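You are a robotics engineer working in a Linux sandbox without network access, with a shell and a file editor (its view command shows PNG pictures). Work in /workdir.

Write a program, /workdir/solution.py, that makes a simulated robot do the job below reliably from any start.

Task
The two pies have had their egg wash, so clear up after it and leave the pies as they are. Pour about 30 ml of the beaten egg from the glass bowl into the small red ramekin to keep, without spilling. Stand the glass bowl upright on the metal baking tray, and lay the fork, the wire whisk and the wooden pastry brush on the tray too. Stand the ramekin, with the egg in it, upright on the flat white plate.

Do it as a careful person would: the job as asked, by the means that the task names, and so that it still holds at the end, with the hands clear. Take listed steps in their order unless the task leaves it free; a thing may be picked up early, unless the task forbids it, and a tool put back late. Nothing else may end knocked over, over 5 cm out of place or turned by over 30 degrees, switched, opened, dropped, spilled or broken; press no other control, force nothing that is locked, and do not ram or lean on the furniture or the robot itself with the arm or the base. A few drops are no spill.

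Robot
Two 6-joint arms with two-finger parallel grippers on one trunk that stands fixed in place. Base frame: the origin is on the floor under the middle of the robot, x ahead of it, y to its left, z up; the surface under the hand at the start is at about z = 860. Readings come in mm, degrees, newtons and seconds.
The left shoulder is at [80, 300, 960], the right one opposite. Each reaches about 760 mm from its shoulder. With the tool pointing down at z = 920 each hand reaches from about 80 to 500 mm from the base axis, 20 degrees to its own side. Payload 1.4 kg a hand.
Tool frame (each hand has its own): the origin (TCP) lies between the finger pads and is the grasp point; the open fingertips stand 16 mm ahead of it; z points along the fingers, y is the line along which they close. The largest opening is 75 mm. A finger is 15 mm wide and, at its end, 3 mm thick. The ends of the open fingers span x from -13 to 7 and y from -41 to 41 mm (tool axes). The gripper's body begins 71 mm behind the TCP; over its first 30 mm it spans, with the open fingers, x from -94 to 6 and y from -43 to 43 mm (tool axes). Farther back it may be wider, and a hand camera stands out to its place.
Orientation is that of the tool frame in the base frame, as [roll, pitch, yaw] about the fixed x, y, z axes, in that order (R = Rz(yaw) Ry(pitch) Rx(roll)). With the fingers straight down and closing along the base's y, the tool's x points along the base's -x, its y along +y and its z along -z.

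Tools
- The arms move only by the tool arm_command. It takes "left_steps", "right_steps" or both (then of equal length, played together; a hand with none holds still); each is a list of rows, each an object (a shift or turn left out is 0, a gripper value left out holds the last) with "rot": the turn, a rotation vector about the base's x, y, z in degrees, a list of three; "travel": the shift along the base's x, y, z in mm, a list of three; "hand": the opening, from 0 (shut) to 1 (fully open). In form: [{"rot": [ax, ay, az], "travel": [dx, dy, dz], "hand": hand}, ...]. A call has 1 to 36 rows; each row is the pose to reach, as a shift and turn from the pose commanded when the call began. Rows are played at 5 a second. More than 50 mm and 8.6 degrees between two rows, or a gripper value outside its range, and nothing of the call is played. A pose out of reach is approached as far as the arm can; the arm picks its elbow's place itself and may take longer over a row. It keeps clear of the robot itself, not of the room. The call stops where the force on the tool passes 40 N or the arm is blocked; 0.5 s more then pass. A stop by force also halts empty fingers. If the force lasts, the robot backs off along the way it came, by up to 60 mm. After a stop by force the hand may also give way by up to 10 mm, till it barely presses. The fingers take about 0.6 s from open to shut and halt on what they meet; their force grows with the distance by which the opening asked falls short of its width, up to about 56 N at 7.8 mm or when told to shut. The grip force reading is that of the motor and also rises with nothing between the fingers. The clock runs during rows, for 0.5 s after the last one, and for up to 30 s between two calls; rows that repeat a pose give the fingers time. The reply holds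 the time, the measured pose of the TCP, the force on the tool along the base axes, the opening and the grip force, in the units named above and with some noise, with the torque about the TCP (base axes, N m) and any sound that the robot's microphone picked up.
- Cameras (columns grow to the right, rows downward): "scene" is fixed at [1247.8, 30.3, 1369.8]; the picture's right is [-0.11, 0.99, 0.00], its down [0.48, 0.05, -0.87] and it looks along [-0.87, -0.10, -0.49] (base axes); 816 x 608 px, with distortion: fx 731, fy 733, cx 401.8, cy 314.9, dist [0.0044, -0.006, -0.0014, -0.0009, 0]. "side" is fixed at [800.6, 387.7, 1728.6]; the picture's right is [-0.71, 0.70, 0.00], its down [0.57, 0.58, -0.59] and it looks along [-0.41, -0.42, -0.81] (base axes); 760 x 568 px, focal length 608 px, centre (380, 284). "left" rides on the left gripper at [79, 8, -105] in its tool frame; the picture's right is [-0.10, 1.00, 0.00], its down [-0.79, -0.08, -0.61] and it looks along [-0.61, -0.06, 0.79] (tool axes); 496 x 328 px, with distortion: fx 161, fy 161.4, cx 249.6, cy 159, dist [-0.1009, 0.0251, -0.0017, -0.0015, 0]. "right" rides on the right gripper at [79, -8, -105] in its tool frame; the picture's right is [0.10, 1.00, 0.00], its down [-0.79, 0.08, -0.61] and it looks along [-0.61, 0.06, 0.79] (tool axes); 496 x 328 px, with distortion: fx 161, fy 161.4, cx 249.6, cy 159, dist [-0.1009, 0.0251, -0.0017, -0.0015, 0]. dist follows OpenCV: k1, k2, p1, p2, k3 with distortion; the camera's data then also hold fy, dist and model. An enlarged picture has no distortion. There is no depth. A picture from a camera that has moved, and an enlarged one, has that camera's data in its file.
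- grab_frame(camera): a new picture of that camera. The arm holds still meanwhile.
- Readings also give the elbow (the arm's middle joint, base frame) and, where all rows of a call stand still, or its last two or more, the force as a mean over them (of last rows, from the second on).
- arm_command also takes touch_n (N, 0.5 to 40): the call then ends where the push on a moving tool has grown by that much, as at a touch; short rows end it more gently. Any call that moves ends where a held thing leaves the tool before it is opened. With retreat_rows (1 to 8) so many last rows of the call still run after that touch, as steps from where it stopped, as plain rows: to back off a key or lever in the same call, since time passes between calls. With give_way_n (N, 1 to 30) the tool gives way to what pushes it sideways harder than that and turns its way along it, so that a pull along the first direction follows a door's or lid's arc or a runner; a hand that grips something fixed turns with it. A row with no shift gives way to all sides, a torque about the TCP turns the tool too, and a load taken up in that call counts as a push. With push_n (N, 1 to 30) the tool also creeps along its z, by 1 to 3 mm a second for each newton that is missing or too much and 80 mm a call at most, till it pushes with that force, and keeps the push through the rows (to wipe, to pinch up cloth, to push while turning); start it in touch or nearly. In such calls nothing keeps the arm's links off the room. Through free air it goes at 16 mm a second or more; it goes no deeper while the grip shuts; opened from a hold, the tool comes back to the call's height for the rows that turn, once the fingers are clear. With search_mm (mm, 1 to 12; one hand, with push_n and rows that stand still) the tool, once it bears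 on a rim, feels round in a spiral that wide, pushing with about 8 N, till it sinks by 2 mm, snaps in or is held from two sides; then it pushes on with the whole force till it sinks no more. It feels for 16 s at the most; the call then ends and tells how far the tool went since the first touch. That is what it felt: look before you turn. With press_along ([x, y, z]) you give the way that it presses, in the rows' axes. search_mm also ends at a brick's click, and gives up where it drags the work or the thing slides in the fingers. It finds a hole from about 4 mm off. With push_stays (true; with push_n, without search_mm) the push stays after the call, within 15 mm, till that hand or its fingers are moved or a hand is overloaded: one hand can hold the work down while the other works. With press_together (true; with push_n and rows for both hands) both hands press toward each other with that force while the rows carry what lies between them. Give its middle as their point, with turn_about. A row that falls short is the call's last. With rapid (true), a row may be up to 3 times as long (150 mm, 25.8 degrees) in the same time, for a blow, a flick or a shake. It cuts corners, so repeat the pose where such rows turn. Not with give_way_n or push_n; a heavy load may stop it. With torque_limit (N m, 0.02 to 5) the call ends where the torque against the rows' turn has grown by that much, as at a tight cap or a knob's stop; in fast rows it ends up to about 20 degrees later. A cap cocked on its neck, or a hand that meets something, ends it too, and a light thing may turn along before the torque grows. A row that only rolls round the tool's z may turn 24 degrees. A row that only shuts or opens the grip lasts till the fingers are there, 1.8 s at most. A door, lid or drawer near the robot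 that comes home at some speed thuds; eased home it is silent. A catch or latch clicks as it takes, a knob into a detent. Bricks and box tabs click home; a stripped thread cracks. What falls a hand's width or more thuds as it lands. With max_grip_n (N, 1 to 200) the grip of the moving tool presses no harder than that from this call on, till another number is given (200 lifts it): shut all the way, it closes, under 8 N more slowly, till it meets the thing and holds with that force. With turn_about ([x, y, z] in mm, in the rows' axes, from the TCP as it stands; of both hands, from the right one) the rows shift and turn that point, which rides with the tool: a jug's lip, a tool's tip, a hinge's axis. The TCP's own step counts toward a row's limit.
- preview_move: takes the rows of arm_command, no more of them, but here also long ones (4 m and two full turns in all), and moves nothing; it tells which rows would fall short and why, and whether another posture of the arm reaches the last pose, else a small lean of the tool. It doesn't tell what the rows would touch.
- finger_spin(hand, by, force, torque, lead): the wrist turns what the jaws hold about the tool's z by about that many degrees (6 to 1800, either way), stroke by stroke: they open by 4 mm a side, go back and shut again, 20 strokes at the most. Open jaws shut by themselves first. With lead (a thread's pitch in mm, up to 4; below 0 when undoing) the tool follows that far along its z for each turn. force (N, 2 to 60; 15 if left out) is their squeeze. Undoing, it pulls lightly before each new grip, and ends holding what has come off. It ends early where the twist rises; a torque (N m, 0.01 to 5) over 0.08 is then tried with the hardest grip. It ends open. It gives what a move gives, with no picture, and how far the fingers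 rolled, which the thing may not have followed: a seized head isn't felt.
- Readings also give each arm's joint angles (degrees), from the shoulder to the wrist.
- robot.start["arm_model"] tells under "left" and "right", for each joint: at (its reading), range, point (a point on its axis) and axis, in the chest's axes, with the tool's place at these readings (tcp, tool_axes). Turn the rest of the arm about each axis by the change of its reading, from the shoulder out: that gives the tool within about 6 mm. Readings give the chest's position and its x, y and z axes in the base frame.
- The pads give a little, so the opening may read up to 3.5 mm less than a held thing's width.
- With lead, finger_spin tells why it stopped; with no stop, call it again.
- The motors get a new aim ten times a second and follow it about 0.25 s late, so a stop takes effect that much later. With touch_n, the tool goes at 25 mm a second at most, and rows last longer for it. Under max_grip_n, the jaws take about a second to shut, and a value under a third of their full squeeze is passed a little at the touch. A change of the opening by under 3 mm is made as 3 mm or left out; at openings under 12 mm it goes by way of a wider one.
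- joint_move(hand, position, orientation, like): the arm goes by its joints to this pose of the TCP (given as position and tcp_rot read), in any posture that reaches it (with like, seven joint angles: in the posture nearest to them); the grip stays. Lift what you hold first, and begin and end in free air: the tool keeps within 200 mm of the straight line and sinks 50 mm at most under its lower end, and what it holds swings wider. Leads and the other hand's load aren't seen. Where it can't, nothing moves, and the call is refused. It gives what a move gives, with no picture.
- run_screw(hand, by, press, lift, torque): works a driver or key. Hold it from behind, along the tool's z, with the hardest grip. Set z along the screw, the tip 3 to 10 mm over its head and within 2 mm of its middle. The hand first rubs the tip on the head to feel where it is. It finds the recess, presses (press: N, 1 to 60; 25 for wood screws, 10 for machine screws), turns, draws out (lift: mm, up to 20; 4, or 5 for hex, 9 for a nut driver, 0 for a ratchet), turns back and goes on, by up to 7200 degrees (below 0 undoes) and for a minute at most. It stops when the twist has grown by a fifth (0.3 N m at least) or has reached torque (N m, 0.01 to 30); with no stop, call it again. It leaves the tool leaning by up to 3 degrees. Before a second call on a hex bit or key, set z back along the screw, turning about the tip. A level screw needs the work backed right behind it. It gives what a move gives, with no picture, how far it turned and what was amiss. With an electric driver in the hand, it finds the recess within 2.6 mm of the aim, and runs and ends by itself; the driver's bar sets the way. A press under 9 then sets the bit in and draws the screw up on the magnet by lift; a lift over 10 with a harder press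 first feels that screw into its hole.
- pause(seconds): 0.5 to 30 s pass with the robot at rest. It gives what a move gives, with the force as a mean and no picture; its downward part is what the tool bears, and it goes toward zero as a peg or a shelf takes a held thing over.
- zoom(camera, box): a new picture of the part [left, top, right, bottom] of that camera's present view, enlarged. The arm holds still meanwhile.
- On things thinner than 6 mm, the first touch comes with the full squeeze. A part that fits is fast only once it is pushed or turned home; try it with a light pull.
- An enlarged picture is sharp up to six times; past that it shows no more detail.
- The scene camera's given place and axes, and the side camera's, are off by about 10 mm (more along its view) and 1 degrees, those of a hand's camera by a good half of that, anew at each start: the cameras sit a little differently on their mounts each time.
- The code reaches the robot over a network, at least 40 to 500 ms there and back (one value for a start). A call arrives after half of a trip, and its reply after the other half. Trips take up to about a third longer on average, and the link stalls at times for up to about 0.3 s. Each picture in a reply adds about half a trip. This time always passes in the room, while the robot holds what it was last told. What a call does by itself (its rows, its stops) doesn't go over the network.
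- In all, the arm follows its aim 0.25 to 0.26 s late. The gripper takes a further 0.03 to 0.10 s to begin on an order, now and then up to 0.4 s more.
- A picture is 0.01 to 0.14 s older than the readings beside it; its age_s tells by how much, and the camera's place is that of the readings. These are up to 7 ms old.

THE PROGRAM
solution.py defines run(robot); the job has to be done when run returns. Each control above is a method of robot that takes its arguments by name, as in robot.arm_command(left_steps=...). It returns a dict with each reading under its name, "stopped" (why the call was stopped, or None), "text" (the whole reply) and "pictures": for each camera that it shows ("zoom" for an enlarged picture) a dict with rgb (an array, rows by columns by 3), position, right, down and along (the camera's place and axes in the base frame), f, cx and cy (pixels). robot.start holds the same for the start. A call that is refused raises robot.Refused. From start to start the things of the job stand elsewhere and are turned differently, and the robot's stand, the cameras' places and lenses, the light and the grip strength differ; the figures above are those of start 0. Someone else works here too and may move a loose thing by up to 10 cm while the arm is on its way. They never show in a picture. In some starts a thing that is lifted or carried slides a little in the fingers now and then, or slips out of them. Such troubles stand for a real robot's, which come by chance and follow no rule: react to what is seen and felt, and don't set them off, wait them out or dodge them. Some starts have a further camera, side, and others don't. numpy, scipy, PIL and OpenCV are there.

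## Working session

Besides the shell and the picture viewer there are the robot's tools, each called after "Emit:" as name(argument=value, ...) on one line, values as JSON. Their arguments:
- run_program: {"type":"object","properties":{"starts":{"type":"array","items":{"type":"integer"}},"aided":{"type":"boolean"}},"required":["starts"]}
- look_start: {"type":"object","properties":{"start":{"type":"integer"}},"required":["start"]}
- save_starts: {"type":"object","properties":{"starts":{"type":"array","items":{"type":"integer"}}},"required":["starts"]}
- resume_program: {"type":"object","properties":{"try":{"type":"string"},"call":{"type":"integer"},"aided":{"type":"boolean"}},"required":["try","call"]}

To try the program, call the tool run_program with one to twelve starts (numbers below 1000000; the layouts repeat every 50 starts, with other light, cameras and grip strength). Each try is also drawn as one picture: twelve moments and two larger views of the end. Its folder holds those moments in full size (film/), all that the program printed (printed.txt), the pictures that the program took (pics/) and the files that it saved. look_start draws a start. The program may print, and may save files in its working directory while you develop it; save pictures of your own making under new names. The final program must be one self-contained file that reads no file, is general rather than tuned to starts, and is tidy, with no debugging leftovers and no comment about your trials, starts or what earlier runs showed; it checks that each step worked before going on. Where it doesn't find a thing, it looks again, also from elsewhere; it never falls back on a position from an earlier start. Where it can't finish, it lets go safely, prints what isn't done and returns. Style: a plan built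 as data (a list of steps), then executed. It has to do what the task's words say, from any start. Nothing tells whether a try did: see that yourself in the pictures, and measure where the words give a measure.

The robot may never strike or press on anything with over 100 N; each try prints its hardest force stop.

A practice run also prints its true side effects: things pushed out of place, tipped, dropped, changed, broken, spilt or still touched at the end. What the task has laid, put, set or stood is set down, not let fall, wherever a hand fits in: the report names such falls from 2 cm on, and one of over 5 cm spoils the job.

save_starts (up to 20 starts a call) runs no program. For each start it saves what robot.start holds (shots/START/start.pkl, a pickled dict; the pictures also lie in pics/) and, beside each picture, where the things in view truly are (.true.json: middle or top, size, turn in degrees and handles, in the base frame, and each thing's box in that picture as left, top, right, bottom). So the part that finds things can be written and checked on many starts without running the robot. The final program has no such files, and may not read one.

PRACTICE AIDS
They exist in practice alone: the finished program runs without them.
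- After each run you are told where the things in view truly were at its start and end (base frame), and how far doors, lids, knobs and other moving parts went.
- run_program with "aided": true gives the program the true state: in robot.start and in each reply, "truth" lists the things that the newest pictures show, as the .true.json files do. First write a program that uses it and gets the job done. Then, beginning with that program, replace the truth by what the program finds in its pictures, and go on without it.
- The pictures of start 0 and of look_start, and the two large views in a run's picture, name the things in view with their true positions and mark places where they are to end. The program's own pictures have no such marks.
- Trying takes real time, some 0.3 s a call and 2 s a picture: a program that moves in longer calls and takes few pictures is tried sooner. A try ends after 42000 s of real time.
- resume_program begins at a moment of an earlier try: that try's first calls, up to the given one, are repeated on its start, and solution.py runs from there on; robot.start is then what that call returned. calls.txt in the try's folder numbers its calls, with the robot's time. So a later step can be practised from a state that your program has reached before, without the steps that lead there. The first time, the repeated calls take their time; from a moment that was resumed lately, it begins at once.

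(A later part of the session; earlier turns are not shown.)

```bash
cd /workdir && ls src dev && wc -l src/* && cat src/p1*
```

```text
dev:
__pycache__
bench.py
build.sh
devrun.py
dv.py
ed.py
exp_all.py
exp_model.py
exp_pour.py
exp_survey.py
exp_tiles.py
fitmodel.py
gt.py
gtposes.pkl
harness.py
kin.py
lib.py
map.pkl
mkmap.py
mont.py
n.sh
reach.py
s2.py
sol.py
summ.py
t_avg.py
t_bowl.py
t_bowl2.py
t_calls.py
t_checks.py
t_find.py
t_find2.py
t_find3.py
t_hold.py
t_inhand.py
t_lag.py
t_lag2.py
t_level.py
t_ml.py
t_plan.py
t_pourview.py
t_rect.py
t_replay.py
t_show.py
t_srch.py
t_vol.py
t_x.py
test_calib.py
tips.py
vis.py

src:
p1_base.py
p2_arm.py
p3_calib.py
p4_find.py
p5_kitchen.py
p6_plan.py
p7_steps.py
  322 src/p1_base.py
  189 src/p2_arm.py
  158 src/p3_calib.py
  240 src/p4_find.py
  287 src/p5_kitchen.py
  200 src/p6_plan.py
  334 src/p7_steps.py
 1730 total
"""Clear up after an egg wash.

Pours 30 ml of egg from the glass bowl into the ramekin, puts bowl, fork, whisk and brush on the
baking tray and stands the ramekin on the plate. Lengths are in mm, angles in degrees, and poses
are 4 x 4 matrices in the base frame.
"""
import copy
import itertools
from dataclasses import dataclass

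import cv2
import numpy as np
from scipy import ndimage, optimize
from scipy.spatial.transform import Rotation

TABLE_Z = 860.0
UP = np.array([0.0, 0.0, 1.0])


class Failure(Exception):
    """A step did not work."""


# ---------------------------------------------------------------------------------------------
# Poses
# ---------------------------------------------------------------------------------------------

def shift(x=0.0, y=0.0, z=0.0):
    x, y, z = np.broadcast_arrays(x, y, z)
    T = np.tile(np.eye(4), x.shape + (1, 1))
    T[..., 0, 3], T[..., 1, 3], T[..., 2, 3] = x, y, z
    return T


def turn(axis, degrees):
    a = np.radians(degrees)
    i, j = {"x": (1, 2), "y": (2, 0), "z": (0, 1)}[axis]
    T = np.tile(np.eye(4), np.shape(a) + (1, 1))
    T[..., i, i] = T[..., j, j] = np.cos(a)
    T[..., j, i], T[..., i, j] = np.sin(a), -np.sin(a)
    return T


def twist(six):
    """The pose of a shift (first three values) and a rotation vector (last three)."""
    six = np.array(six, float)
    T = shift(six[..., 0], six[..., 1], six[..., 2])
    T[..., :3, :3] = Rotation.from_rotvec(six[..., 3:], degrees=True).as_matrix()
    return T


def inverse(T):
    return np.linalg.inv(T)


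def place(T):
    return T[..., :3, 3]


def apply(T, points):
    points = np.asarray(points, float)
    if points.ndim == 1:
        return T[..., :3, :3] @ points + place(T)
    return points @ np.swapaxes(T[..., :3, :3], -1, -2) + place(T)[..., None, :]


def difference(A, B):
    """The shift and the rotation vector, in base axes, that lead from pose A to pose B."""
    rotation = Rotation.from_matrix(B[:3, :3] @ A[:3, :3].T)
    return np.r_[place(B) - place(A), rotation.as_rotvec(degrees=True)]


def nudged(T, six):
    """Pose T after a shift and a turn about its own origin, both in base axes."""
    moved = twist(six)
    moved[..., :3, :3] = moved[..., :3, :3] @ T[:3, :3]
    moved[..., :3, 3] += place(T)
    return moved


def straight(A, B, stride, swing):
    """Poses on the straight way from A to B, at most stride mm and swing degrees apart."""
    six = difference(A, B)
    count = int(np.ceil(max(length(six[:3]) / stride, length(six[3:]) / swing, 1)))
    return list(nudged(A, np.outer(np.arange(1, count + 1) / count, six)))


def length(v):
    return np.linalg.norm(v, axis=-1)


def unit(v):
    return v / np.maximum(length(v), 1e-9)[..., None]


def heading(v):
    return np.degrees(np.arctan2(v[..., 1], v[..., 0]))


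def lean(T):
    """How far the z axis of a pose is from the vertical."""
    return np.degrees(np.arccos(np.clip(T[..., 2, 2], -1, 1)))


def ring(radius, z, count=72):
    a = np.arange(count) * 2 * np.pi / count
    return np.c_[radius * np.cos(a), radius * np.sin(a), np.full(count, z)]


def some(points, count):
    return np.random.default_rng(0).permutation(points)[:count]


def combinations(*values):
    """Flat arrays that together run through every combination of the given values."""
    return [a.ravel().astype(float) for a in np.meshgrid(*values, indexing="ij")]


# ---------------------------------------------------------------------------------------------
# Pictures
# ---------------------------------------------------------------------------------------------

class View:
    """A picture with its lens and the pose of its camera."""

    def __init__(self, picture):
        self.rgb = np.ascontiguousarray(picture["rgb"])
        self.size = np.array(self.rgb.shape[1::-1])
        self.focal = np.array([picture["f"], picture.get("fy", picture["f"])], float)
        self.centre = np.array([picture["cx"], picture["cy"]], float)
        self.dist = np.array(picture.get("dist", np.zeros(5)), float)
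        axes = np.array([picture["right"], picture["down"], picture["along"]]).T
        self.pose = shift(*picture["position"])
        self.pose[:3, :3] = Rotation.from_matrix(axes).as_matrix()
        self.clear = np.ones(self.rgb.shape[:2], np.uint8)

    def at(self, pose):
        moved = copy.copy(self)
        moved.pose = pose
        return moved

    def project(self, points):
        local = (np.asarray(points, float) - place(self.pose)) @ self.pose[:3, :3]
        depth = np.maximum(local[..., 2], 1e-3)
        x, y = np.clip(local[..., 0] / depth, -20, 20), np.clip(local[..., 1] / depth, -20, 20)
        if self.dist.any():
            k1, k2, p1, p2, k3 = self.dist
            r2 = np.minimum(x * x + y * y, 5)
            gain = 1 + r2 * (k1 + r2 * (k2 + r2 * k3))
            x, y = (x * gain + 2 * p1 * x * y + p2 * (r2 + 2 * x * x),
                    y * gain + 2 * p2 * x * y + p1 * (r2 + 2 * y * y))
        return np.stack([x, y], -1) * self.focal + self.centre

    def local_rays(self, pixels):
        flat = ((np.asarray(pixels, float) - self.centre) / self.focal).reshape(-1, 1, 2)
        flat = cv2.undistortPointsIter(flat, np.eye(3), self.dist, None, None, (3, 30, 1e-8))
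        return unit(np.c_[flat[:, 0], np.ones(len(flat))])

    def on_level(self, pixels, z):
        """Where the rays of the pixels meet the level plane at height z."""
        rays = self.local_rays(pixels) @ self.pose[:3, :3].T
        return place(self.pose) + rays * ((z - self.pose[2, 3]) / np.minimum(rays[:, 2], -1e-3))[:, None]

    def sample(self, image, pixels):
        """Values of an image of this view's size at the pixels, 0 outside of it."""
        flat = np.clip(pixels, -9, 9999).astype(np.float32).reshape(-1, 2)
        padded = np.pad(flat, ((0, 1024 - len(flat) % 1024), (0, 0))).reshape(-1, 1024, 2)
        values = cv2.remap(image, padded, None, cv2.INTER_LINEAR)
        values = values.reshape((-1,) + image.shape[2:])[:len(flat)]
        return values.reshape(pixels.shape[:-1] + image.shape[2:])

    def shows(self, pixels):
        inside = ((pixels >= 1) & (pixels <= self.size - 2)).all(-1)
        return inside & (self.sample(self.clear, pixels) > 0)

    def hide(self, points):
        """Mark what lies behind the convex body of these points as not seen."""
        ahead = (points - place(self.pose)) @ self.pose[:3, 2] > 5
        if ahead.sum() > 2:
            outline = cv2.convexHull(np.round(self.project(points[ahead])).astype(np.int32))
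            cv2.fillConvexPoly(self.clear, outline, 0)

    def without(self, points, margin):
        """A copy in which all within the margin of the points counts as not seen."""
        view = copy.copy(self)
        view.clear = self.clear.copy()
        depths = (points - place(self.pose)) @ self.pose[:3, 2]
        for pixel, depth in zip(self.project(points[depths > 20]), depths[depths > 20]):
            cv2.circle(view.clear, np.round(pixel).astype(int), int(margin * self.focal[0] / depth) + 1, 0, -1)
        return view

    def log_grey(self):
        return np.log(self.rgb.astype(np.float32).mean(2) + 8)


class Grid:
    """A level raster over the counter: rows run along x, columns along y."""

    def __init__(self, low, high, step):
        self.low, self.step = np.array(low, float), step
        axes = [np.arange(low[i], high[i], step) for i in (0, 1)]
        self.xy = np.stack(np.meshgrid(*axes, indexing="ij"), -1)

    def points(self, z):
        return np.dstack([self.xy, np.full(self.xy.shape[:2], z)])

    def position(self, cell):
        return self.low + np.asarray(cell) * self.step


def blur(image, sigma):
    return cv2.GaussianBlur(np.asarray(image, np.float32), (0, 0), sigma)


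def overhead(views, low, high, step=0.6):
    """Join views taken from one place into the view of a camera there that looks straight down."""
    eye, points = place(views[0].pose), Grid(low, high, step).points(TABLE_Z)
    total, weights = 0.0, 0.0
    for view in views:
        pixels = view.project(points)
        inset = cv2.distanceTransform(np.pad(view.clear[2:-2, 2:-2], 2), cv2.DIST_L2, 3)
        weight = view.sample(np.minimum(inset, 40) ** 2, pixels)[..., None]
        total, weights = total + weight * view.sample(blur(view.rgb, 0.4), pixels), weights + weight
    row, column = (eye[:2] - low) / step
    joined = View({"rgb": total / np.maximum(weights, 1e-6), "f": (eye[2] - TABLE_Z) / step, "cx": column, "cy": row,
                   "position": eye, "right": [0, 1, 0], "down": [1, 0, 0], "along": -UP})
    joined.clear = cv2.erode((weights > 0.5).astype(np.uint8), np.ones((9, 9), np.uint8))
    return joined


# ---------------------------------------------------------------------------------------------
# Arms
# ---------------------------------------------------------------------------------------------

SHOULDER_OFFSET, UPPER_ARM, FOREARM, FOREARM_RISE, WRIST_LINK = 20.0, 264.0, 245.0, 60.0, 74.0
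WRIST_TO_TOOL = shift(166.3, 0, -43.9) @ turn("y", 90)
FINGERS_DOWN = turn("y", 180)
FULL_OPENING = 75.0
FINGER_LEAD = 16.0

# A calibration holds joint offsets, the sag of joints 2 to 5 per N m, and the misplacement of the
# arm's base and of its camera.
OFFSETS, SAG, BASE, MOUNT = slice(0, 6), slice(6, 10), slice(10, 16), slice(16, 22)
USUAL_CALIBRATION = np.r_[0, -0.5, 0, 2, 0, 0, 0.07, 0.15, 0.3, 0.7, 8, 0, 0, 0, -0.6, 0, [0] * 6]
CALIBRATION_SPREAD = np.r_[1, 1, 1, 2, 2, 2, 0.06, 0.1, 0.3, 0.4, 9, 9, 7, 0.6, 0.6, 0.6, [6] * 3, [0.5] * 3]


class Linkage:
    """The kinematics of one arm."""

    def __init__(self, model, chest):
        moving = length(np.array(model["axis"], float)) > 0.5
        self.limits = np.array(model["range"], float)[moving]
        self.sense = np.sign(model["axis"][0][2])
        self.base = np.array([*model["point"][0][:2], model["point"][1][2]]) + np.round(chest, -1)

    def frames(self, q):
        """Poses of the six links and of the tool at the joint angles q."""
        steps = [shift(*self.base) @ turn("z", self.sense * q[..., 0]),
                 shift(SHOULDER_OFFSET) @ turn("y", q[..., 1]),
                 shift(z=UPPER_ARM) @ turn("y", q[..., 2] - 90),
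                 shift(FOREARM, 0, FOREARM_RISE) @ turn("y", q[..., 3]),
                 shift(WRIST_LINK) @ turn("z", self.sense * (90 - q[..., 4])),
                 turn("x", self.sense * q[..., 5]), WRIST_TO_TOOL]
        frames = steps[:1]
        for step in steps[1:]:
            frames.append(frames[-1] @ step)
        return frames

    def tool(self, q):
        return self.frames(q)[-1]

    def angles(self, T):
        """Joint angles for tool poses, and how many degrees they keep from the nearest limit."""
        wrist = T @ inverse(WRIST_TO_TOOL)
        swing = heading(place(wrist) - self.base)
        local = turn("z", -swing) @ shift(*-self.base) @ wrist
        pitch = np.arctan2(-local[..., 2, 0], local[..., 0, 0])
        yaw = np.degrees(np.arcsin(np.clip(local[..., 1, 0], -1, 1)))
        roll = np.degrees(np.arctan2(-local[..., 1, 2], local[..., 1, 1]))
        out = local[..., 0, 3] - SHOULDER_OFFSET - WRIST_LINK * np.cos(pitch)
        high = local[..., 2, 3] + WRIST_LINK * np.sin(pitch)
        forearm = np.hypot(FOREARM, FOREARM_RISE)
        cosine = (out ** 2 + high ** 2 - UPPER_ARM ** 2 - forearm ** 2) / (2 * UPPER_ARM * forearm)
        bend = np.arccos(np.clip(cosine, -1, 1))
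        shoulder = np.degrees(np.arctan2(out, high)
                              - np.arctan2(forearm * np.sin(bend), UPPER_ARM + forearm * np.cos(bend)))
        elbow = np.degrees(bend + np.arctan2(FOREARM_RISE, FOREARM))
        q = np.stack([self.sense * swing, shoulder, elbow, np.degrees(pitch) - shoulder - elbow + 90,
                      90 - self.sense * yaw, self.sense * roll], -1)
        spare = np.minimum(q - self.limits[:, 0], self.limits[:, 1] - q).min(-1)
        return q, np.minimum(spare, np.where(cosine < 1, np.degrees(bend) / 2 - 4, -4 - 50 * (cosine - 1)))

    def weight_torques(self, q):
        """Roughly what the arm's own weight puts on joints 2 to 5, in N m."""
        f = self.frames(q)
        masses = [(1.5, (place(f[1]) + place(f[2])) / 2), (1.0, (place(f[2]) + place(f[3])) / 2),
                  (0.45, apply(f[4], [0, 0, 40])), (1.1, apply(f[4], [58, 0, 0]))]
        axes = [f[1][..., :3, 1]] * 3 + [-self.sense * f[4][..., :3, 2]]
        levers = [sum(kg * (at - place(f[j + 1])) for kg, at in masses[j:]) for j in range(4)]
        return np.stack([9.81e-3 * (m[..., 0] * a[..., 1] - m[..., 1] * a[..., 0])
                         for m, a in zip(levers, axes)], -1)

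    def joint_errors(self, q, calibration):
        errors = np.zeros(q.shape) + calibration[OFFSETS]
        errors[..., 1:5] += calibration[SAG] * self.weight_torques(q)
        return errors

    def base_error(self, calibration):
        return shift(*self.base) @ twist(calibration[BASE]) @ shift(*-self.base)

    def true_tool(self, q, calibration):
        """Where the tool truly is while the motors read q."""
        return self.base_error(calibration) @ self.tool(q + self.joint_errors(q, calibration))

    def motor_angles(self, T, calibration):
        """The motor angles that truly bring the tool to T, and their room to the limits."""
        q, spare = self.angles(inverse(self.base_error(calibration)) @ T)
        q = q - self.joint_errors(q - calibration[OFFSETS], calibration)
        stretch = (q[..., 2] - np.degrees(np.arctan2(FOREARM_RISE, FOREARM))) / 2 - 4
        room = np.minimum(np.minimum(q - self.limits[:, 0], self.limits[:, 1] - q).min(-1), stretch)
        return q, np.minimum(room, spare + 3)
```

```bash
cd /workdir && cat src/p2*
```

```text
def finger_points(opening, side):
    """Corners of one finger in the tool frame."""
    corners = np.array([[6, 0, 16], [6, 3, 16], [-3, 0, 14], [-14, 0, 2], [-38, 0, -37], [-62, 0, -70],
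                        [6, 0, -70], [6, 25, -49], [6, 26, -70], [-62, 26, -70], [6, 8, -11]], float)
    return (corners + [0, opening / 2, 0]) * [1, side, 1]


PALM_POINTS = np.array(combinations([-94, 9], [-64, 64], [-66, -99])).T

# Degrees by which each motor trails its aim through friction, and gives way for each N m of load.
JOINT_FRICTION = np.array([0.27, 0.5, 0.45, 0.35, 0.27, 0.3])
JOINT_GIVE = np.array([0.72, 0.72, 0.72, 5.7, 5.7, 5.7])


class Arm:
    """One arm with its gripper and camera. Poses are true poses unless called aims or readings."""

    def __init__(self, robot, name):
        self.robot, self.name = robot, name
        self.linkage = Linkage(robot.start["arm_model"][name], robot.start["chest position"])
        self.side = np.sign(self.linkage.base[1])
        self.calibration = USUAL_CALIBRATION.copy()
        self.read(robot.start)
        self.stay()
        self.weight, self.weight_at = 0.0, np.zeros(3)
        self.lens = View(robot.start["pictures"][name])
        self.mount = inverse(self.reading) @ self.lens.pose

    def read(self, reply):
        self.reading = shift(*reply[self.name + "_position"])
        self.reading[:3, :3] = Rotation.from_euler("xyz", reply[self.name + "_tcp_rot"], degrees=True).as_matrix()
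        self.angles = self.linkage.angles(self.reading)[0]
        self.opening = reply[self.name + "_opening"]

    def stay(self):
        """Take the present posture as the wanted one."""
        self.aim, self.wanted, self.lead = self.reading, self.angles, np.zeros(6)

    @property
    def pose(self):
        return self.linkage.true_tool(self.angles, self.calibration)

    @property
    def goal(self):
        """The pose that the arm was last sent to."""
        return self.linkage.true_tool(self.wanted, self.calibration)

    def joints(self):
        """Points along the arm from its shoulder to its gripper."""
        return [place(frame) for frame in self.linkage.frames(self.angles)[1:5]] + [apply(self.pose, [-44, 0, -110])]

    def room(self, poses):
        """Degrees left to the nearest joint limit at the poses; below zero they are out of reach."""
        return self.linkage.motor_angles(np.asarray(poses), self.calibration)[1]

    def facing(self, x, y, z, pitch, roll=0.0, tilt=0.0):
        """Tool poses that lean away from the arm's base by pitch."""
        swing = np.degrees(np.arctan2(y - self.linkage.base[1], x - self.linkage.base[0]))
        return (shift(x, y, z) @ turn("z", swing) @ turn("y", -pitch) @ turn("z", roll) @ turn("x", tilt)
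                @ FINGERS_DOWN)

    def raised(self, pose, z):
        """The pose lifted to a height, and drawn toward the arm's base as far as its reach asks for."""
        lift = max(z - pose[2, 3], 0)
        back = np.outer(np.linspace(0, lift, 5), unit((self.linkage.base - place(pose))[:2]))
        poses = shift(*back.T, lift) @ pose
        return poses[np.minimum(self.room(poses), 5).argmax()]

    def aim_for(self, angles):
        """Want these motor angles next. Returns the aim that makes up for friction and load."""
        self.lead = np.where(angles == self.wanted, self.lead,
                             np.clip(self.lead + 2 * (angles - self.wanted), -JOINT_FRICTION, JOINT_FRICTION))
        self.wanted = angles
        heights = apply(self.linkage.tool(angles + np.degrees(1e-3) * np.eye(7, 6)), self.weight_at)[:, 2]
        return self.linkage.tool(angles + self.lead + JOINT_GIVE * self.weight * (heights[:6] - heights[6]))

    def play(self, aims, opening=None):
        """Send the motors through the aims."""
        aims = [aim for pair in zip([self.aim, *aims], aims) for aim in straight(*pair, 49, 8.4)]
        grip = {} if opening is None else {"hand": float(np.clip(opening / FULL_OPENING, 0, 1))}
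        for first in range(0, len(aims), 36):
            part = aims[first:first + 36]
            steps = [difference(self.aim, aim) for aim in part]
            rows = [{"travel": step[:3].tolist(), "rot": step[3:].tolist(), **grip} for step in steps]
            reply = self.robot.arm_command(**{self.name + "_steps": rows})
            self.read(reply)
            self.aim = part[-1]
            if reply["stopped"] or "out of reach" in reply["text"]:
                self.stay()
                raise Failure(f"the {self.name} hand was stopped on its way")

    def follow(self, poses, speed=30.0, spin=6.5, opening=None):
        """Glide along closely spaced poses, easing in and out; speed and spin are per row."""
        way = np.vstack([self.wanted, self.linkage.motor_angles(np.array(poses), self.calibration)[0]])
        legs = [difference(*pair) for pair in zip([self.goal, *poses], poses)]
        marks = np.cumsum([0] + [max(length(leg[:3]) / speed, length(leg[3:]) / spin, 1e-6) for leg in legs])
        count = int(np.ceil(marks[-1])) + (3 if marks[-1] > 1 else 1)
        pace = np.minimum(1, np.minimum(np.arange(count) + 1, count - np.arange(count)) / 4)
        rows = [np.interp(np.cumsum(pace) / pace.sum() * marks[-1], marks, joint) for joint in way.T]
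        self.play([self.aim_for(angles) for angles in np.transpose(rows)], opening)

    def line(self, goal, speed=30.0, spin=6.5, opening=None):
        self.follow(straight(self.goal, goal, 15, 5), speed, spin, opening)

    def joint_way(self, start, goal):
        """Poses between two poses when all joints turn evenly."""
        ends = self.linkage.motor_angles(np.array([start, goal]), self.calibration)[0]
        count = int(max(np.abs(ends[1] - ends[0]).max() / 3, length(place(goal) - place(start)) / 10)) + 2
        return list(self.linkage.true_tool(np.linspace(*ends, count)[1:], self.calibration))

    def settle(self, tolerance=1.5, tries=3):
        """Aim further off by what the joints are still held back."""
        for _ in range(tries):
            miss, short = difference(self.pose, self.goal), self.wanted - self.angles
            if length(miss[:3]) < tolerance and length(miss[3:]) < 1:
                return
            unstuck = np.clip(self.lead + short, np.minimum(self.lead, -JOINT_FRICTION),
                              np.maximum(self.lead, JOINT_FRICTION))
            self.lead = np.clip(unstuck + 0.8 * short, -1.5, 1.5)
            self.play([self.aim_for(self.wanted)] * 2)

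    def grip(self, opening):
        self.play([self.aim] * 3, opening)

    def rest(self, seconds):
        self.read(self.robot.pause(seconds=seconds))

    def camera_mount(self, calibration=None):
        error = (self.calibration if calibration is None else calibration)[MOUNT]
        return nudged(self.mount, error)

    def camera(self, tool):
        """The hand camera as it would stand with the tool at this pose."""
        return self.lens.at(tool @ self.camera_mount())

    def look(self, points=None):
        """A picture of the hand camera, enlarged to the given points if there are any."""
        view = take_picture(self.robot, self.name, self.camera(self.pose), points)
        view.angles = self.linkage.angles(view.pose @ inverse(self.mount))[0]
        self.locate(view)
        return view

    def locate(self, view, play=0.0):
        self.mask(view, self.linkage.true_tool(view.angles + play, self.calibration))

    def mask(self, view, tool):
        """Put a view where the camera is at this tool pose, and mark what the gripper hides in it."""
        view.pose, view.clear = tool @ self.camera_mount(), np.ones_like(view.clear)
        for part in (finger_points(self.opening, -1), finger_points(self.opening, 1), PALM_POINTS):
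            view.hide(apply(tool, part))
        rim = int(view.focal[0] / 80) * 2 + 1
        view.clear = cv2.erode(view.clear, np.ones((rim, rim), np.uint8))
        return view

    def sight(self, tools, points):
        """For each tool pose, which points the camera would show, and the lines from them to it."""
        eye = self.mask(copy.copy(self.lens), shift())
        return eye.shows(eye.project(apply(inverse(tools), points))), place(tools @ eye.pose)[:, None] - points


def take_picture(robot, camera, lens, points):
    if points is None:
        return View(robot.grab_frame(camera=camera)["pictures"][camera])
    pixels = np.clip(lens.project(points), 0, lens.size)
    low, high = pixels.min(0), pixels.max(0)
    half = lens.size / 2 * np.clip(((high - low) / lens.size).max(), 1 / 6, 1)
    middle = np.clip((low + high) / 2, half, lens.size - half)
    box = [int(round(value)) for value in (*(middle - half), *(middle + half))]
    return View(robot.zoom(camera=camera, box=box)["pictures"]["zoom"])


class SceneCamera:
    """The fixed camera."""

    def __init__(self, robot, arms):
        self.robot, self.arms = robot, arms
        self.lens = View(robot.start["pictures"]["scene"])
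        self.given_pose = self.lens.pose

    def look(self, points=None):
        view = take_picture(self.robot, "scene", self.lens, points).at(self.lens.pose)
        cube = np.array(combinations(*[[-1, 1]] * 3)).T
        for arm in self.arms:
            for part in (finger_points(arm.opening, -1), finger_points(arm.opening, 1), PALM_POINTS):
                view.hide((apply(arm.pose, part)[:, None] + 3 * cube).reshape(-1, 3))
            chain = arm.joints()
            for link in zip(chain, chain[1:]):
                view.hide((np.array(link)[:, None] + 36 * cube).reshape(-1, 3))
        return view
```

```bash
cd /workdir && cat src/p3* src/p4*
```

```text
# ---------------------------------------------------------------------------------------------
# Calibration: the specks on the counter tie all cameras and both arms to one frame
# ---------------------------------------------------------------------------------------------

def finger_outline():
    """Pairs of points just inside and just outside the outline of the open fingers."""
    inside, outside = [], []
    for side in (-1, 1):
        edges = [([6, 39.8, 15], [6, 45.3, -11], [0, 1, 0]), ([6, 45.3, -11], [6, 61.3, -48], [0, 1, 0]),
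                 ([3, 37.5, 15], [-13, 37.5, 3], [0, -1, 0]), ([-13, 37.5, 3], [-33, 37.5, -30], [0, -1, 0]),
                 ([5.5, 38.5, 16], [5.5, 39.5, 16], [0.8, 0, 0.6])]
        for start, end, outward in edges:
            points = np.linspace(start, end, 10)
            inside.append((points - 0.9 * np.array(outward)) * [1, side, 1])
            outside.append((points + 0.9 * np.array(outward)) * [1, side, 1])
    return np.vstack(inside), np.vstack(outside)


def find_fingertips(arm, views):
    """The point between the fingertips in the camera's frame, from pictures with open fingers.

    The fingers are the one dark thing that stands still while the background changes."""
    mean = np.mean([view.log_grey() for view in views], 0)
    camera = arm.lens.at(arm.mount)
    inside, outside = finger_outline()
    best = np.zeros(3)
    for step, count, sigma in ((2.0, 11, 1.5), (0.5, 6, 0.6), (0.15, 4, 0.5)):
        shifts = best + np.array(combinations(*[step * np.arange(-count, count + 1)] * 3)).T
        dark, light = (camera.sample(blur(mean, sigma), camera.project(points - shifts[:, None]))
                       for points in (inside, outside))
        best = shifts[(light - dark).mean(1).argmax()]
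    return apply(inverse(arm.mount), [5, 0, FINGER_LEAD] - best)


def counter_texture(view, grid):
    """The counter's fine texture as seen from above, and the size of a pixel on it."""
    points = grid.points(TABLE_Z)
    pixels = view.project(points)
    offset = points - place(view.pose)
    grain = length(offset) * np.maximum(offset @ view.pose[:3, 2], 1) / (view.pose[2, 3] - TABLE_Z) / view.focal[0]
    colour = view.sample(blur(view.rgb, 1.5), pixels) + 12
    plain = (colour.min(-1) > 0.72 * colour.max(-1)).astype(np.uint8)
    usable = view.shows(pixels) & (grain < 4.5) & (cv2.erode(plain, np.ones((3, 3), np.uint8)) > 0)
    grey = view.sample(blur(view.log_grey(), 0.3 + view.focal[0] * grid.step / 3000), pixels) * usable
    fine, coarse = (blur(grey, sigma) / np.maximum(blur(usable, sigma), 1e-3) for sigma in (1, 4))
    return (fine - coarse) * usable, np.where(blur(usable, 4) > 0.85, grain, np.inf)


def peak_of(scores):
    """Place (to a fraction of a cell), height and lead over the runner-up of the highest score."""
    i, j = np.unravel_index(scores.argmax(), scores.shape)
    if min(i, j) == 0 or i == len(scores) - 1 or j == scores.shape[1] - 1:
        return np.array([i, j], float), 0.0, 0.0
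    rest = scores.copy()
    rest[max(i - 3, 0):i + 4, max(j - 3, 0):j + 4] = 0
    fractions = [(a - c) / min(2 * (a - 2 * b + c), -1e-9)
                 for a, b, c in (scores[i - 1:i + 2, j], scores[i, j - 1:j + 2])]
    return np.add((i, j), fractions), scores[i, j], scores[i, j] - rest.max()


def match_specks(views, sources, targets, step, reach):
    """Find patches of the source views again in the target views.

    Returns for each match the two views' indices and the two rays in their cameras' frames."""
    grid = Grid((200, -600), (900, 600), step)
    textures, grains = zip(*(counter_texture(view, grid) for view in views))
    finest = np.min([grains[i] for i in sources], 0)
    half, edge = 10, 10 + int(reach / step)
    padded = [np.pad(texture, edge) for texture in textures]
    pairs, cells = [], []
    for a in sources:
        eligible = (np.isfinite(grains[a]) & (grains[a] <= 1.15 * finest)).astype(np.uint8)
        corners = cv2.goodFeaturesToTrack(np.tanh(textures[a] * 5), 60, 0.03, 8, mask=eligible, blockSize=9)
        for j, i in [] if corners is None else corners[:, 0].astype(int):
            patch = padded[a][i + edge - half:i + edge + half + 1, j + edge - half:j + edge + half + 1]
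            for b in (b for b in targets if b != a and np.isfinite(grains[b][i, j])):
                window = padded[b][i:i + 2 * edge + 1, j:j + 2 * edge + 1]
                cell, height, lead = peak_of(cv2.matchTemplate(window, patch, cv2.TM_CCOEFF_NORMED))
                if height > 0.7 and lead > 0.08:
                    pairs.append((a, b))
                    cells.append(((i, j), cell + (i, j) - edge + half))
    pairs = np.reshape(pairs, (-1, 2)).astype(int)
    spots = np.dstack([grid.position(np.reshape(cells, (-1, 2, 2))), np.full(pairs.shape, TABLE_Z)])
    rays = np.zeros(spots.shape)
    for index in np.unique(pairs):
        rays[pairs == index] = views[index].local_rays(views[index].project(spots[pairs == index]))
    return pairs, rays


class Survey:
    """Bundle adjustment of both arms' calibrations and the scene camera's pose."""

    PLAY = np.array([0.1, 0.1, 0.1, 0.22, 0.22, 0.22])

    def __init__(self, arms, hand_views, scene, scene_views):
        self.arms, self.hand_views, self.scene = arms, hand_views, scene
        self.views = [view for views in hand_views for view in views] + scene_views
        self.hand_count = len(self.views) - len(scene_views)
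        self.fingertips = [find_fingertips(arm, views) for arm, views in zip(arms, hand_views)]
        self.splits = np.cumsum([len(USUAL_CALIBRATION) + 6 * len(views) for views in hand_views])
        self.unknowns = np.zeros(self.splits[-1] + 6)

    def unpack(self, unknowns):
        """Each arm's calibration and the play of its joints in each picture; the scene camera's pose."""
        *blocks, scene = np.split(unknowns, self.splits)
        count = len(USUAL_CALIBRATION)
        arms = [(USUAL_CALIBRATION + block[:count] * CALIBRATION_SPREAD, block[count:].reshape(-1, 6) * self.PLAY)
                for block in blocks]
        return arms, nudged(self.scene.given_pose, scene * [14, 14, 14, 1, 1, 1])

    def misfits(self, unknowns, pairs, rays):
        """How far matched specks fall apart on the counter, and the fingertips from where they show."""
        arms, scene_pose = self.unpack(unknowns)
        poses, tips = [], []
        for arm, views, seen, (calibration, play) in zip(self.arms, self.hand_views, self.fingertips, arms):
            mount = arm.camera_mount(calibration)
            poses.extend(arm.linkage.true_tool(np.array([view.angles for view in views]) + play, calibration) @ mount)
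            tips.extend(apply(mount, seen) - [5, 0, FINGER_LEAD])
        poses = np.array(poses + [scene_pose] * (len(self.views) - self.hand_count))[pairs]
        along = np.einsum("mkij,mkj->mki", poses[..., :3, :3], rays)
        spots = poses[..., :2, 3] + along[..., :2] * (TABLE_Z - poses[..., 2:3, 3]) / along[..., 2:]
        return spots[:, 0] - spots[:, 1], np.array(tips)

    def adjust(self, pairs, rays, tolerances):
        """Reweighted Gauss-Newton steps that trust ever closer matches. Returns which ones agree."""
        for tolerance in tolerances:
            gaps = length(self.misfits(self.unknowns, pairs, rays)[0])
            weights = 1 / (1 + (gaps / tolerance) ** 2) / max(tolerance, 1)

            def residuals(unknowns):
                specks, tips = self.misfits(unknowns, pairs, rays)
                return np.r_[(specks * weights[:, None]).ravel(), tips / 0.5, unknowns]

            now = residuals(self.unknowns)
            slopes = np.array([residuals(self.unknowns + 1e-4 * step) - now
                               for step in np.eye(len(self.unknowns))]) / 1e-4
            self.unknowns -= np.linalg.solve(slopes @ slopes.T, slopes @ now)
        arms, self.scene.lens.pose = self.unpack(self.unknowns)
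        for arm, views, (calibration, plays) in zip(self.arms, self.hand_views, arms):
            arm.calibration = calibration
            for view, play in zip(views, plays):
                arm.locate(view, play)
        for view in self.views[self.hand_count:]:
            view.pose = self.scene.lens.pose
        return length(self.misfits(self.unknowns, pairs, rays)[0]) < 1.5

    def solve(self):
        """Calibrate. Returns for each picture how many of its specks agree with other pictures."""
        hands, everything = range(self.hand_count), range(len(self.views))
        self.adjust(np.zeros((0, 2), int), np.zeros((0, 2, 3)), [1])
        self.adjust(*match_specks(self.views, hands, hands, 2.2, 55), [30, 15, 8, 4, 2])
        near = match_specks(self.views, hands, hands, 1.6, 14)
        far = match_specks(self.views, hands, everything[self.hand_count:], 2.2, 130)
        self.adjust(*near, [5, 2, 1])
        self.adjust(*(np.concatenate(both) for both in zip(near, far)), [60, 30, 15, 8, 4, 2, 1])
        pairs, rays = match_specks(self.views, hands, everything, 1.25, 8)
        agree = self.adjust(pairs, rays, [2, 1, 0.7, 0.7])
        return np.bincount(pairs[agree].ravel(), minlength=len(self.views))
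# ---------------------------------------------------------------------------------------------
# The things and how they are found in pictures
# ---------------------------------------------------------------------------------------------

def resampled(corners, step):
    """Evenly spaced points on the line through the corners."""
    corners = np.array(corners, float)
    marks = np.r_[0, np.cumsum(length(np.diff(corners, axis=0)))]
    along = np.linspace(0, marks[-1], max(int(round(marks[-1] / step)), 1) + 1)
    return np.array([np.interp(along, marks, column) for column in corners.T]).T


def arc(radius, z, start=0, end=360):
    a = np.radians(np.linspace(start, end, (end - start) // 8 + 1))
    return np.c_[radius * np.cos(a), radius * np.sin(a), np.full(len(a), z)]


def both_sides(corners, step=7):
    line = resampled([(*corner, 0)[:3] for corner in corners], step)
    return [line, line * [1, -1, 1]]


def tube(line, radius):
    """Both outlines of a tube round the line: a fourth column tells how far beside it each lies."""
    return [np.c_[line, np.full(len(line), side)] for side in (radius, -radius)]


def revolved(profile):
    """Points on the surface that a profile of (radius, z) sweeps about the z axis."""
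    return np.vstack([ring(radius, z, int(radius * 1.6) + 4) for radius, z in resampled(profile, 4)])


def spindle(profile):
    """Points on the surface that a profile of (x, radius) sweeps about the x axis."""
    return revolved(np.fliplr(profile))[:, ::-1]


def rounded_frame(half_x, half_y, radius, z, step):
    corners = [arc(radius, z, 90 * k, 90 * k + 90) + [sx * (half_x - radius), sy * (half_y - radius), 0]
               for k, (sx, sy) in enumerate([(1, 1), (-1, 1), (-1, -1), (1, -1)])]
    return resampled(np.vstack(corners + [corners[0][:1]]), step)


@dataclass(eq=False)
class Shape:
    """What a thing looks like, in its own frame."""

    name: str
    outline: list       # lines that show as edges, with the camera toward +x (round about z) or +z
    colours: dict       # points that show each colour
    body: np.ndarray    # points all over its surface
    round_about: str    # its axis of symmetry, if it has one
    rest: np.ndarray    # its pose when it lies at the origin of a level surface
    enough: float       # the match that counts as having found it

    def __post_init__(self):
        lines = [np.pad(line, ((0, 0), (0, 4 - line.shape[1]))) for line in self.outline]
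        self.edges = np.vstack([np.stack([line[:-1], line[1:]], 1) for line in lines])
        self.radius = length(self.body[:, :2]).max()
        self.search_step = 5 if self.radius < 170 else 10

    def lying(self, x, y, yaw, z=TABLE_Z):
        return shift(x, y, z) @ turn("z", yaw) @ self.rest

    def apart(self, pose, other):
        """How far the thing moves at most between two poses, spins about its axis aside."""
        marks = np.outer([-1, 1], [self.radius * (self.round_about != "z"), 0, 0])
        return length(apply(pose, marks) - apply(other, marks)).max()

    def toward(self, poses, eye):
        """The poses spun about the axis of symmetry so that the outline faces the eye."""
        local = np.einsum("...ji,...j->...i", poses[..., :3, :3], eye - place(poses))
        if self.round_about == "z":
            return poses @ turn("z", heading(local))
        if self.round_about == "x":
            return poses @ turn("x", heading(local[..., 1:]) - 90)
        return poses

    def edge_ends(self, facing, eye, every=1):
        """Both ends of each piece of the outline, for poses that face the eye."""
        edges = self.edges[::every]
        starts, ends = apply(facing, edges[:, 0, :3]), apply(facing, edges[:, 1, :3])
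        aside = unit(np.cross(ends - starts, eye - starts)) * edges[:, 0, 3:] if edges[..., 3].any() else 0
        return starts + aside, ends + aside


BOWL_OUTSIDE = [(0, 0), (25, 0), (32, 5), (38, 10), (46, 20), (51, 30), (54, 40), (59, 53)]
RAMEKIN_WALL = [(0, 0), (42.5, 0), (43.5, 36), (45, 43), (43, 46), (40, 43)]
FORK_END = [(-85.5, 0, 3), (-84.5, 3.5, 3), (-82, 6, 3), (-78, 7.5, 3.2)]
FORK_SIDE = [(-78, 7.5, 3.2), (-60, 8.2, 5), (-40, 6.7, 7.5), (-26, 5.3, 9), (0, 3.7, 11.5), (20, 3.3, 10.5), (28, 5, 8)]
FORK_SHOULDER = [(28, 5, 8), (35, 10, 4.5), (43, 11.7, 2)]
FORK_TINES = [[(45, y, 2), (62, y, 2.4), (84, y - 0.2, 7.5)] for y in (3.2, 9.6)]
FORK_LINES = [*both_sides(FORK_END, 2.2), *both_sides(FORK_SIDE, 8), *both_sides(FORK_SHOULDER, 2.5),
              *(line for tine in FORK_TINES for line in both_sides(tine))]
WHISK_HANDLE = [(-134, 0), (-134, 10.5), (-26, 10.5), (-19, 8)]
WHISK_WIRES = [(-19, 5), (0, 6.8), (20, 10), (40, 15.5), (60, 21), (80, 25.5), (100, 27), (115, 25), (130, 18.5),
               (139, 9), (142, 0)]
WHISK_STREAKS = [[(-130, 4), (-26, 4)], *(np.multiply(WHISK_WIRES[1:7], (1, share)) for share in (0.25, 0.72))]
BRUSH_SIDE = [(-92, 0), (-92, 3), (-89, 6.2), (-70, 7), (-40, 6.7), (0, 6.3), (15, 7), (30, 9.5), (50, 10), (56, 9),
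              (90, 10)]
PIN_SIDE = [(-180, 0), (-176, 14), (-162, 21), (162, 21), (176, 14), (180, 0)]
TRAY_FLOOR = np.array([177.0, 117.0, 4.0])
PLATE_TOP = [(0, 9), (48, 9), (75, 13), (99, 19.5)]

BOWL = Shape("glass bowl", tube(arc(57, 52.3), 2.2), {"yellow": np.vstack([ring(26, 13, 14), ring(12, 13, 4)])},
             revolved(BOWL_OUTSIDE), "z", shift(), 0.33)
RAMEKIN = Shape("ramekin", [tube(arc(43, 43.4), 2.6)[0][5:-5], arc(42.5, 46, -72, 72), arc(42.6, 0.5, -72, 72),
                            *both_sides([(4, 42.9, 4), (4, 43.6, 34)])],
                {"red": np.vstack([arc(43, z, -60, 60)[::3] for z in (15, 35)])},
                revolved(RAMEKIN_WALL), "z", shift(), 0.4)
PLATE = Shape("plate", [arc(99.3, 19.5)], {"light": ring(85, 16, 12)}, revolved(PLATE_TOP), "z", shift(), 0.5)
TRAY = Shape("baking tray", [rounded_frame(193, 133, 17, 16.5, 12), rounded_frame(179, 119, 12, 4, 24)], {},
             np.vstack([rounded_frame(195 - inset, 135 - inset, 22 - inset, z, 3)
                        for inset, z in ((0, 18), (4, 18), (8, 16), (12, 9))]), "", shift(), 0.47)
FORK = Shape("fork", FORK_LINES, {}, np.vstack([resampled(line, 3) for line in FORK_LINES]), "", shift(), 0.57)
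WHISK = Shape("whisk", [*both_sides(WHISK_HANDLE[:2], 3), *both_sides(WHISK_HANDLE[1:], 8),
                        *both_sides([(-19, 0), (-19, 8)], 4), *both_sides(WHISK_WIRES[:8], 12),
                        *both_sides(WHISK_WIRES[7:], 6),
                        *(line for streak in WHISK_STREAKS for line in both_sides(streak, 10))], {},
              spindle(WHISK_HANDLE + WHISK_WIRES), "x", shift(z=19.6) @ turn("y", -3.9), 0.48)
BRUSH = Shape("pastry brush", both_sides(BRUSH_SIDE), {"yellow": resampled([(-86, 0, 0), (84, 0, 0)], 16)},
              spindle(BRUSH_SIDE), "x", shift(z=8.6) @ turn("y", -1.1), 0.5)
ROLLING_PIN = Shape("rolling pin", both_sides(PIN_SIDE, 12), {"yellow": resampled([(-170, 0, 0), (170, 0, 0)], 30)},
                    spindle(PIN_SIDE), "x", shift(z=21), 0.3)
UTENSILS = (FORK, WHISK, BRUSH)


def colour_map(view, colour):
    """How much each pixel has the colour, from 0 to 1."""
    red, green, blue = np.moveaxis(np.log(blur(view.rgb, 0.7) + 10), -1, 0)
    if colour == "light":
        return np.clip((blue - 4.4) / 0.5, 0, 1)
    redness = np.clip((red - green - 0.4) / 0.3, 0, 1)
    if colour == "red":
        return redness
    glare = red > np.log(245)
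    return np.maximum(np.clip((red - blue - 0.2) / 0.25, 0, 1) * (1 - redness), 0.6 * glare).astype(np.float32)


def edge_map(view, sigma):
    """The direction of edges as a vector at twice its angle, about 1 long on an edge of any contrast."""
    image = np.sqrt(blur(view.rgb, sigma) + 10)
    image -= 0.8 * blur(image, 2.5 * sigma)
    gx, gy = (cv2.Sobel(image, -1, *order, scale=sigma / 8) for order in ((1, 0), (0, 1)))
    doubled = np.dstack([(gy * gy - gx * gx).mean(2), -2 * (gx * gy).mean(2)])
    window = np.ones((2 * int(2.5 * sigma + 0.5) + 1,) * 2, np.uint8)
    return doubled / (cv2.dilate(length(doubled), window) + 0.05 ** 2)[..., None]


class Matcher:
    """Tells how well poses of a shape match some views, forgiving errors of about the tolerance."""

    def __init__(self, shape, views, near, tolerance, every=1):
        self.shape, self.views, self.every = shape, views, every
        self.maps = []
        for view in views:
            scale = view.focal[0] / length(near - place(view.pose))
            sigma, spread = max(0.7, 0.3 * scale), tolerance * scale
            edges = blur(edge_map(view, sigma), spread) * float(np.hypot(1, 1.2 * spread / sigma))
            edges /= np.maximum(length(edges), 1)[..., None]
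            self.maps.append((edges, [blur(colour_map(view, colour), spread) for colour in shape.colours]))

    def __call__(self, poses):
        return np.concatenate([self.match(poses[first:first + 2000]) for first in range(0, len(poses), 2000)])

    def match(self, poses):
        total, seen, covered = 0.0, 1e-6, False
        for view, (edges, colours) in zip(self.views, self.maps):
            facing = self.shape.toward(poses, place(view.pose))
            starts, ends = map(view.project, self.shape.edge_ends(facing, place(view.pose), self.every))
            middle, (dx, dy) = (starts + ends) / 2, np.moveaxis(ends - starts, -1, 0)
            found, shown = view.sample(edges, middle), view.shows(middle)
            agree = (found[..., 0] * (dx * dx - dy * dy) + found[..., 1] * 2 * dx * dy) / (dx * dx + dy * dy + 1e-6)
            total, seen, covered = total + (agree * shown).sum(1), seen + shown.sum(1), covered | shown
            for points, image in zip(self.shape.colours.values(), colours):
                pixels = view.project(apply(facing, points[::self.every]))
                shown = view.shows(pixels)
                total, seen = total + ((3 * view.sample(image, pixels) - 2) * shown).sum(1), seen + shown.sum(1)
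        return total / seen * np.sqrt(covered.mean(1))

    def merit(self, poses):
        """The match, lowered where it holds far along the thing's length, as on any long straight edge."""
        beside = [self(poses @ shift(way * self.shape.radius)) for way in (-1, 1)]
        return self(poses) - np.maximum(np.max(beside, 0) - 0.25, 0)


def distinct(shape, poses, scores, count, gap):
    """Indices of the best poses that lie at least the gap apart."""
    marks = apply(poses, [0 if shape.round_about == "z" else shape.radius / 2, 0, 0])
    marks, left, chosen = np.hstack([marks, place(poses)]), np.argsort(-scores), []
    while len(left) and len(chosen) < count:
        chosen.append(left[0])
        left = left[length(marks[left] - marks[left[0]]) > gap]
    return chosen


def sliding(shape, lift=False):
    """Small moves, each of about a millimetre, of a thing that lies on something."""
    moves = np.diag([1, 1, 1, 0, 0, 70 / shape.radius])
    return moves[[0, 1] + [2] * lift + [5] * (shape.round_about != "z")]


def refine(shape, views, poses, moves, tolerances):
    """Let poses climb to their best match by the given moves. Returns them and their matches."""
    mixes = np.array(combinations(*[[0, -1, 1]] * len(moves))).T
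    steps = mixes[np.abs(mixes).sum(1) <= 3] @ moves
    for tolerance in tolerances:
        matcher = Matcher(shape, views, place(poses).mean(0), tolerance)
        for stride in np.array([1.5, 1, 1, 0.5, 0.25]) * tolerance:
            tried = np.array([nudged(pose, stride * steps) for pose in poses])
            scores = matcher(tried.reshape(-1, 4, 4)).reshape(len(poses), -1)
            poses = tried[np.arange(len(poses)), scores.argmax(1)]
    return poses, matcher.merit(poses)


def search(shape, views, spots, hunches=()):
    """The likeliest poses of a thing that lies on one of the spots, best first, with their merits."""
    yaws = [0] if shape.round_about == "z" else np.arange(0, 360, 120 * shape.search_step / shape.radius)
    rough = Matcher(shape, views, spots.mean(0), 0.6 * shape.search_step, every=min(len(shape.edges) // 14, len(yaws)))
    flat = shift(*spots.T)
    scores = np.array([rough(flat @ turn("z", yaw) @ shape.rest) for yaw in yaws])
    turned, spot = np.unravel_index(np.argsort(-scores, axis=None)[:2000 + scores.size // 60], scores.shape)
    poses = flat[spot] @ turn("z", np.take(yaws, turned)) @ shape.rest
    scores = Matcher(shape, views, spots.mean(0), 0.4 * shape.search_step).merit(poses)
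    for count, tolerance in ((len(poses) // 100 + 10, 1.5), (12, 0.7)):
        poses = np.array([*poses[distinct(shape, poses, scores, count, 9)], *hunches])
        poses, scores = refine(shape, views, poses, sliding(shape), [tolerance])
    best = distinct(shape, poses, scores, len(poses), 12)
    return poses[best], scores[best]


def search_in_hand(shape, view, pose, pivot):
    """The pose of a vessel that may have sunk and tipped in the fingers at the pivot, and its merit."""
    aside, up, roll, pitch = combinations(range(-9, 10, 3), range(-21, 7, 3), *[range(-20, 21, 4)] * 2)
    poses = shift(*pivot) @ shift(0, aside, up) @ turn("x", roll) @ turn("y", pitch) @ shift(*-pivot) @ pose
    scores = Matcher(shape, [view], pivot, 2, every=2)(poses)
    seeds = [poses[np.argsort(thrift * np.hypot(roll, pitch) - scores)[:8]] for thrift in (0, 0.01, 0.03)]
    poses, merits = refine(shape, [view], np.vstack(seeds), np.eye(6)[1:5], [1.2, 0.6])
    merits -= 0.005 * lean(poses @ inverse(pose)) + 0.03 * np.maximum(poses[:, 2, 3] - pose[2, 3] - 5, 0)
    return poses[merits.argmax()], merits.max()
```

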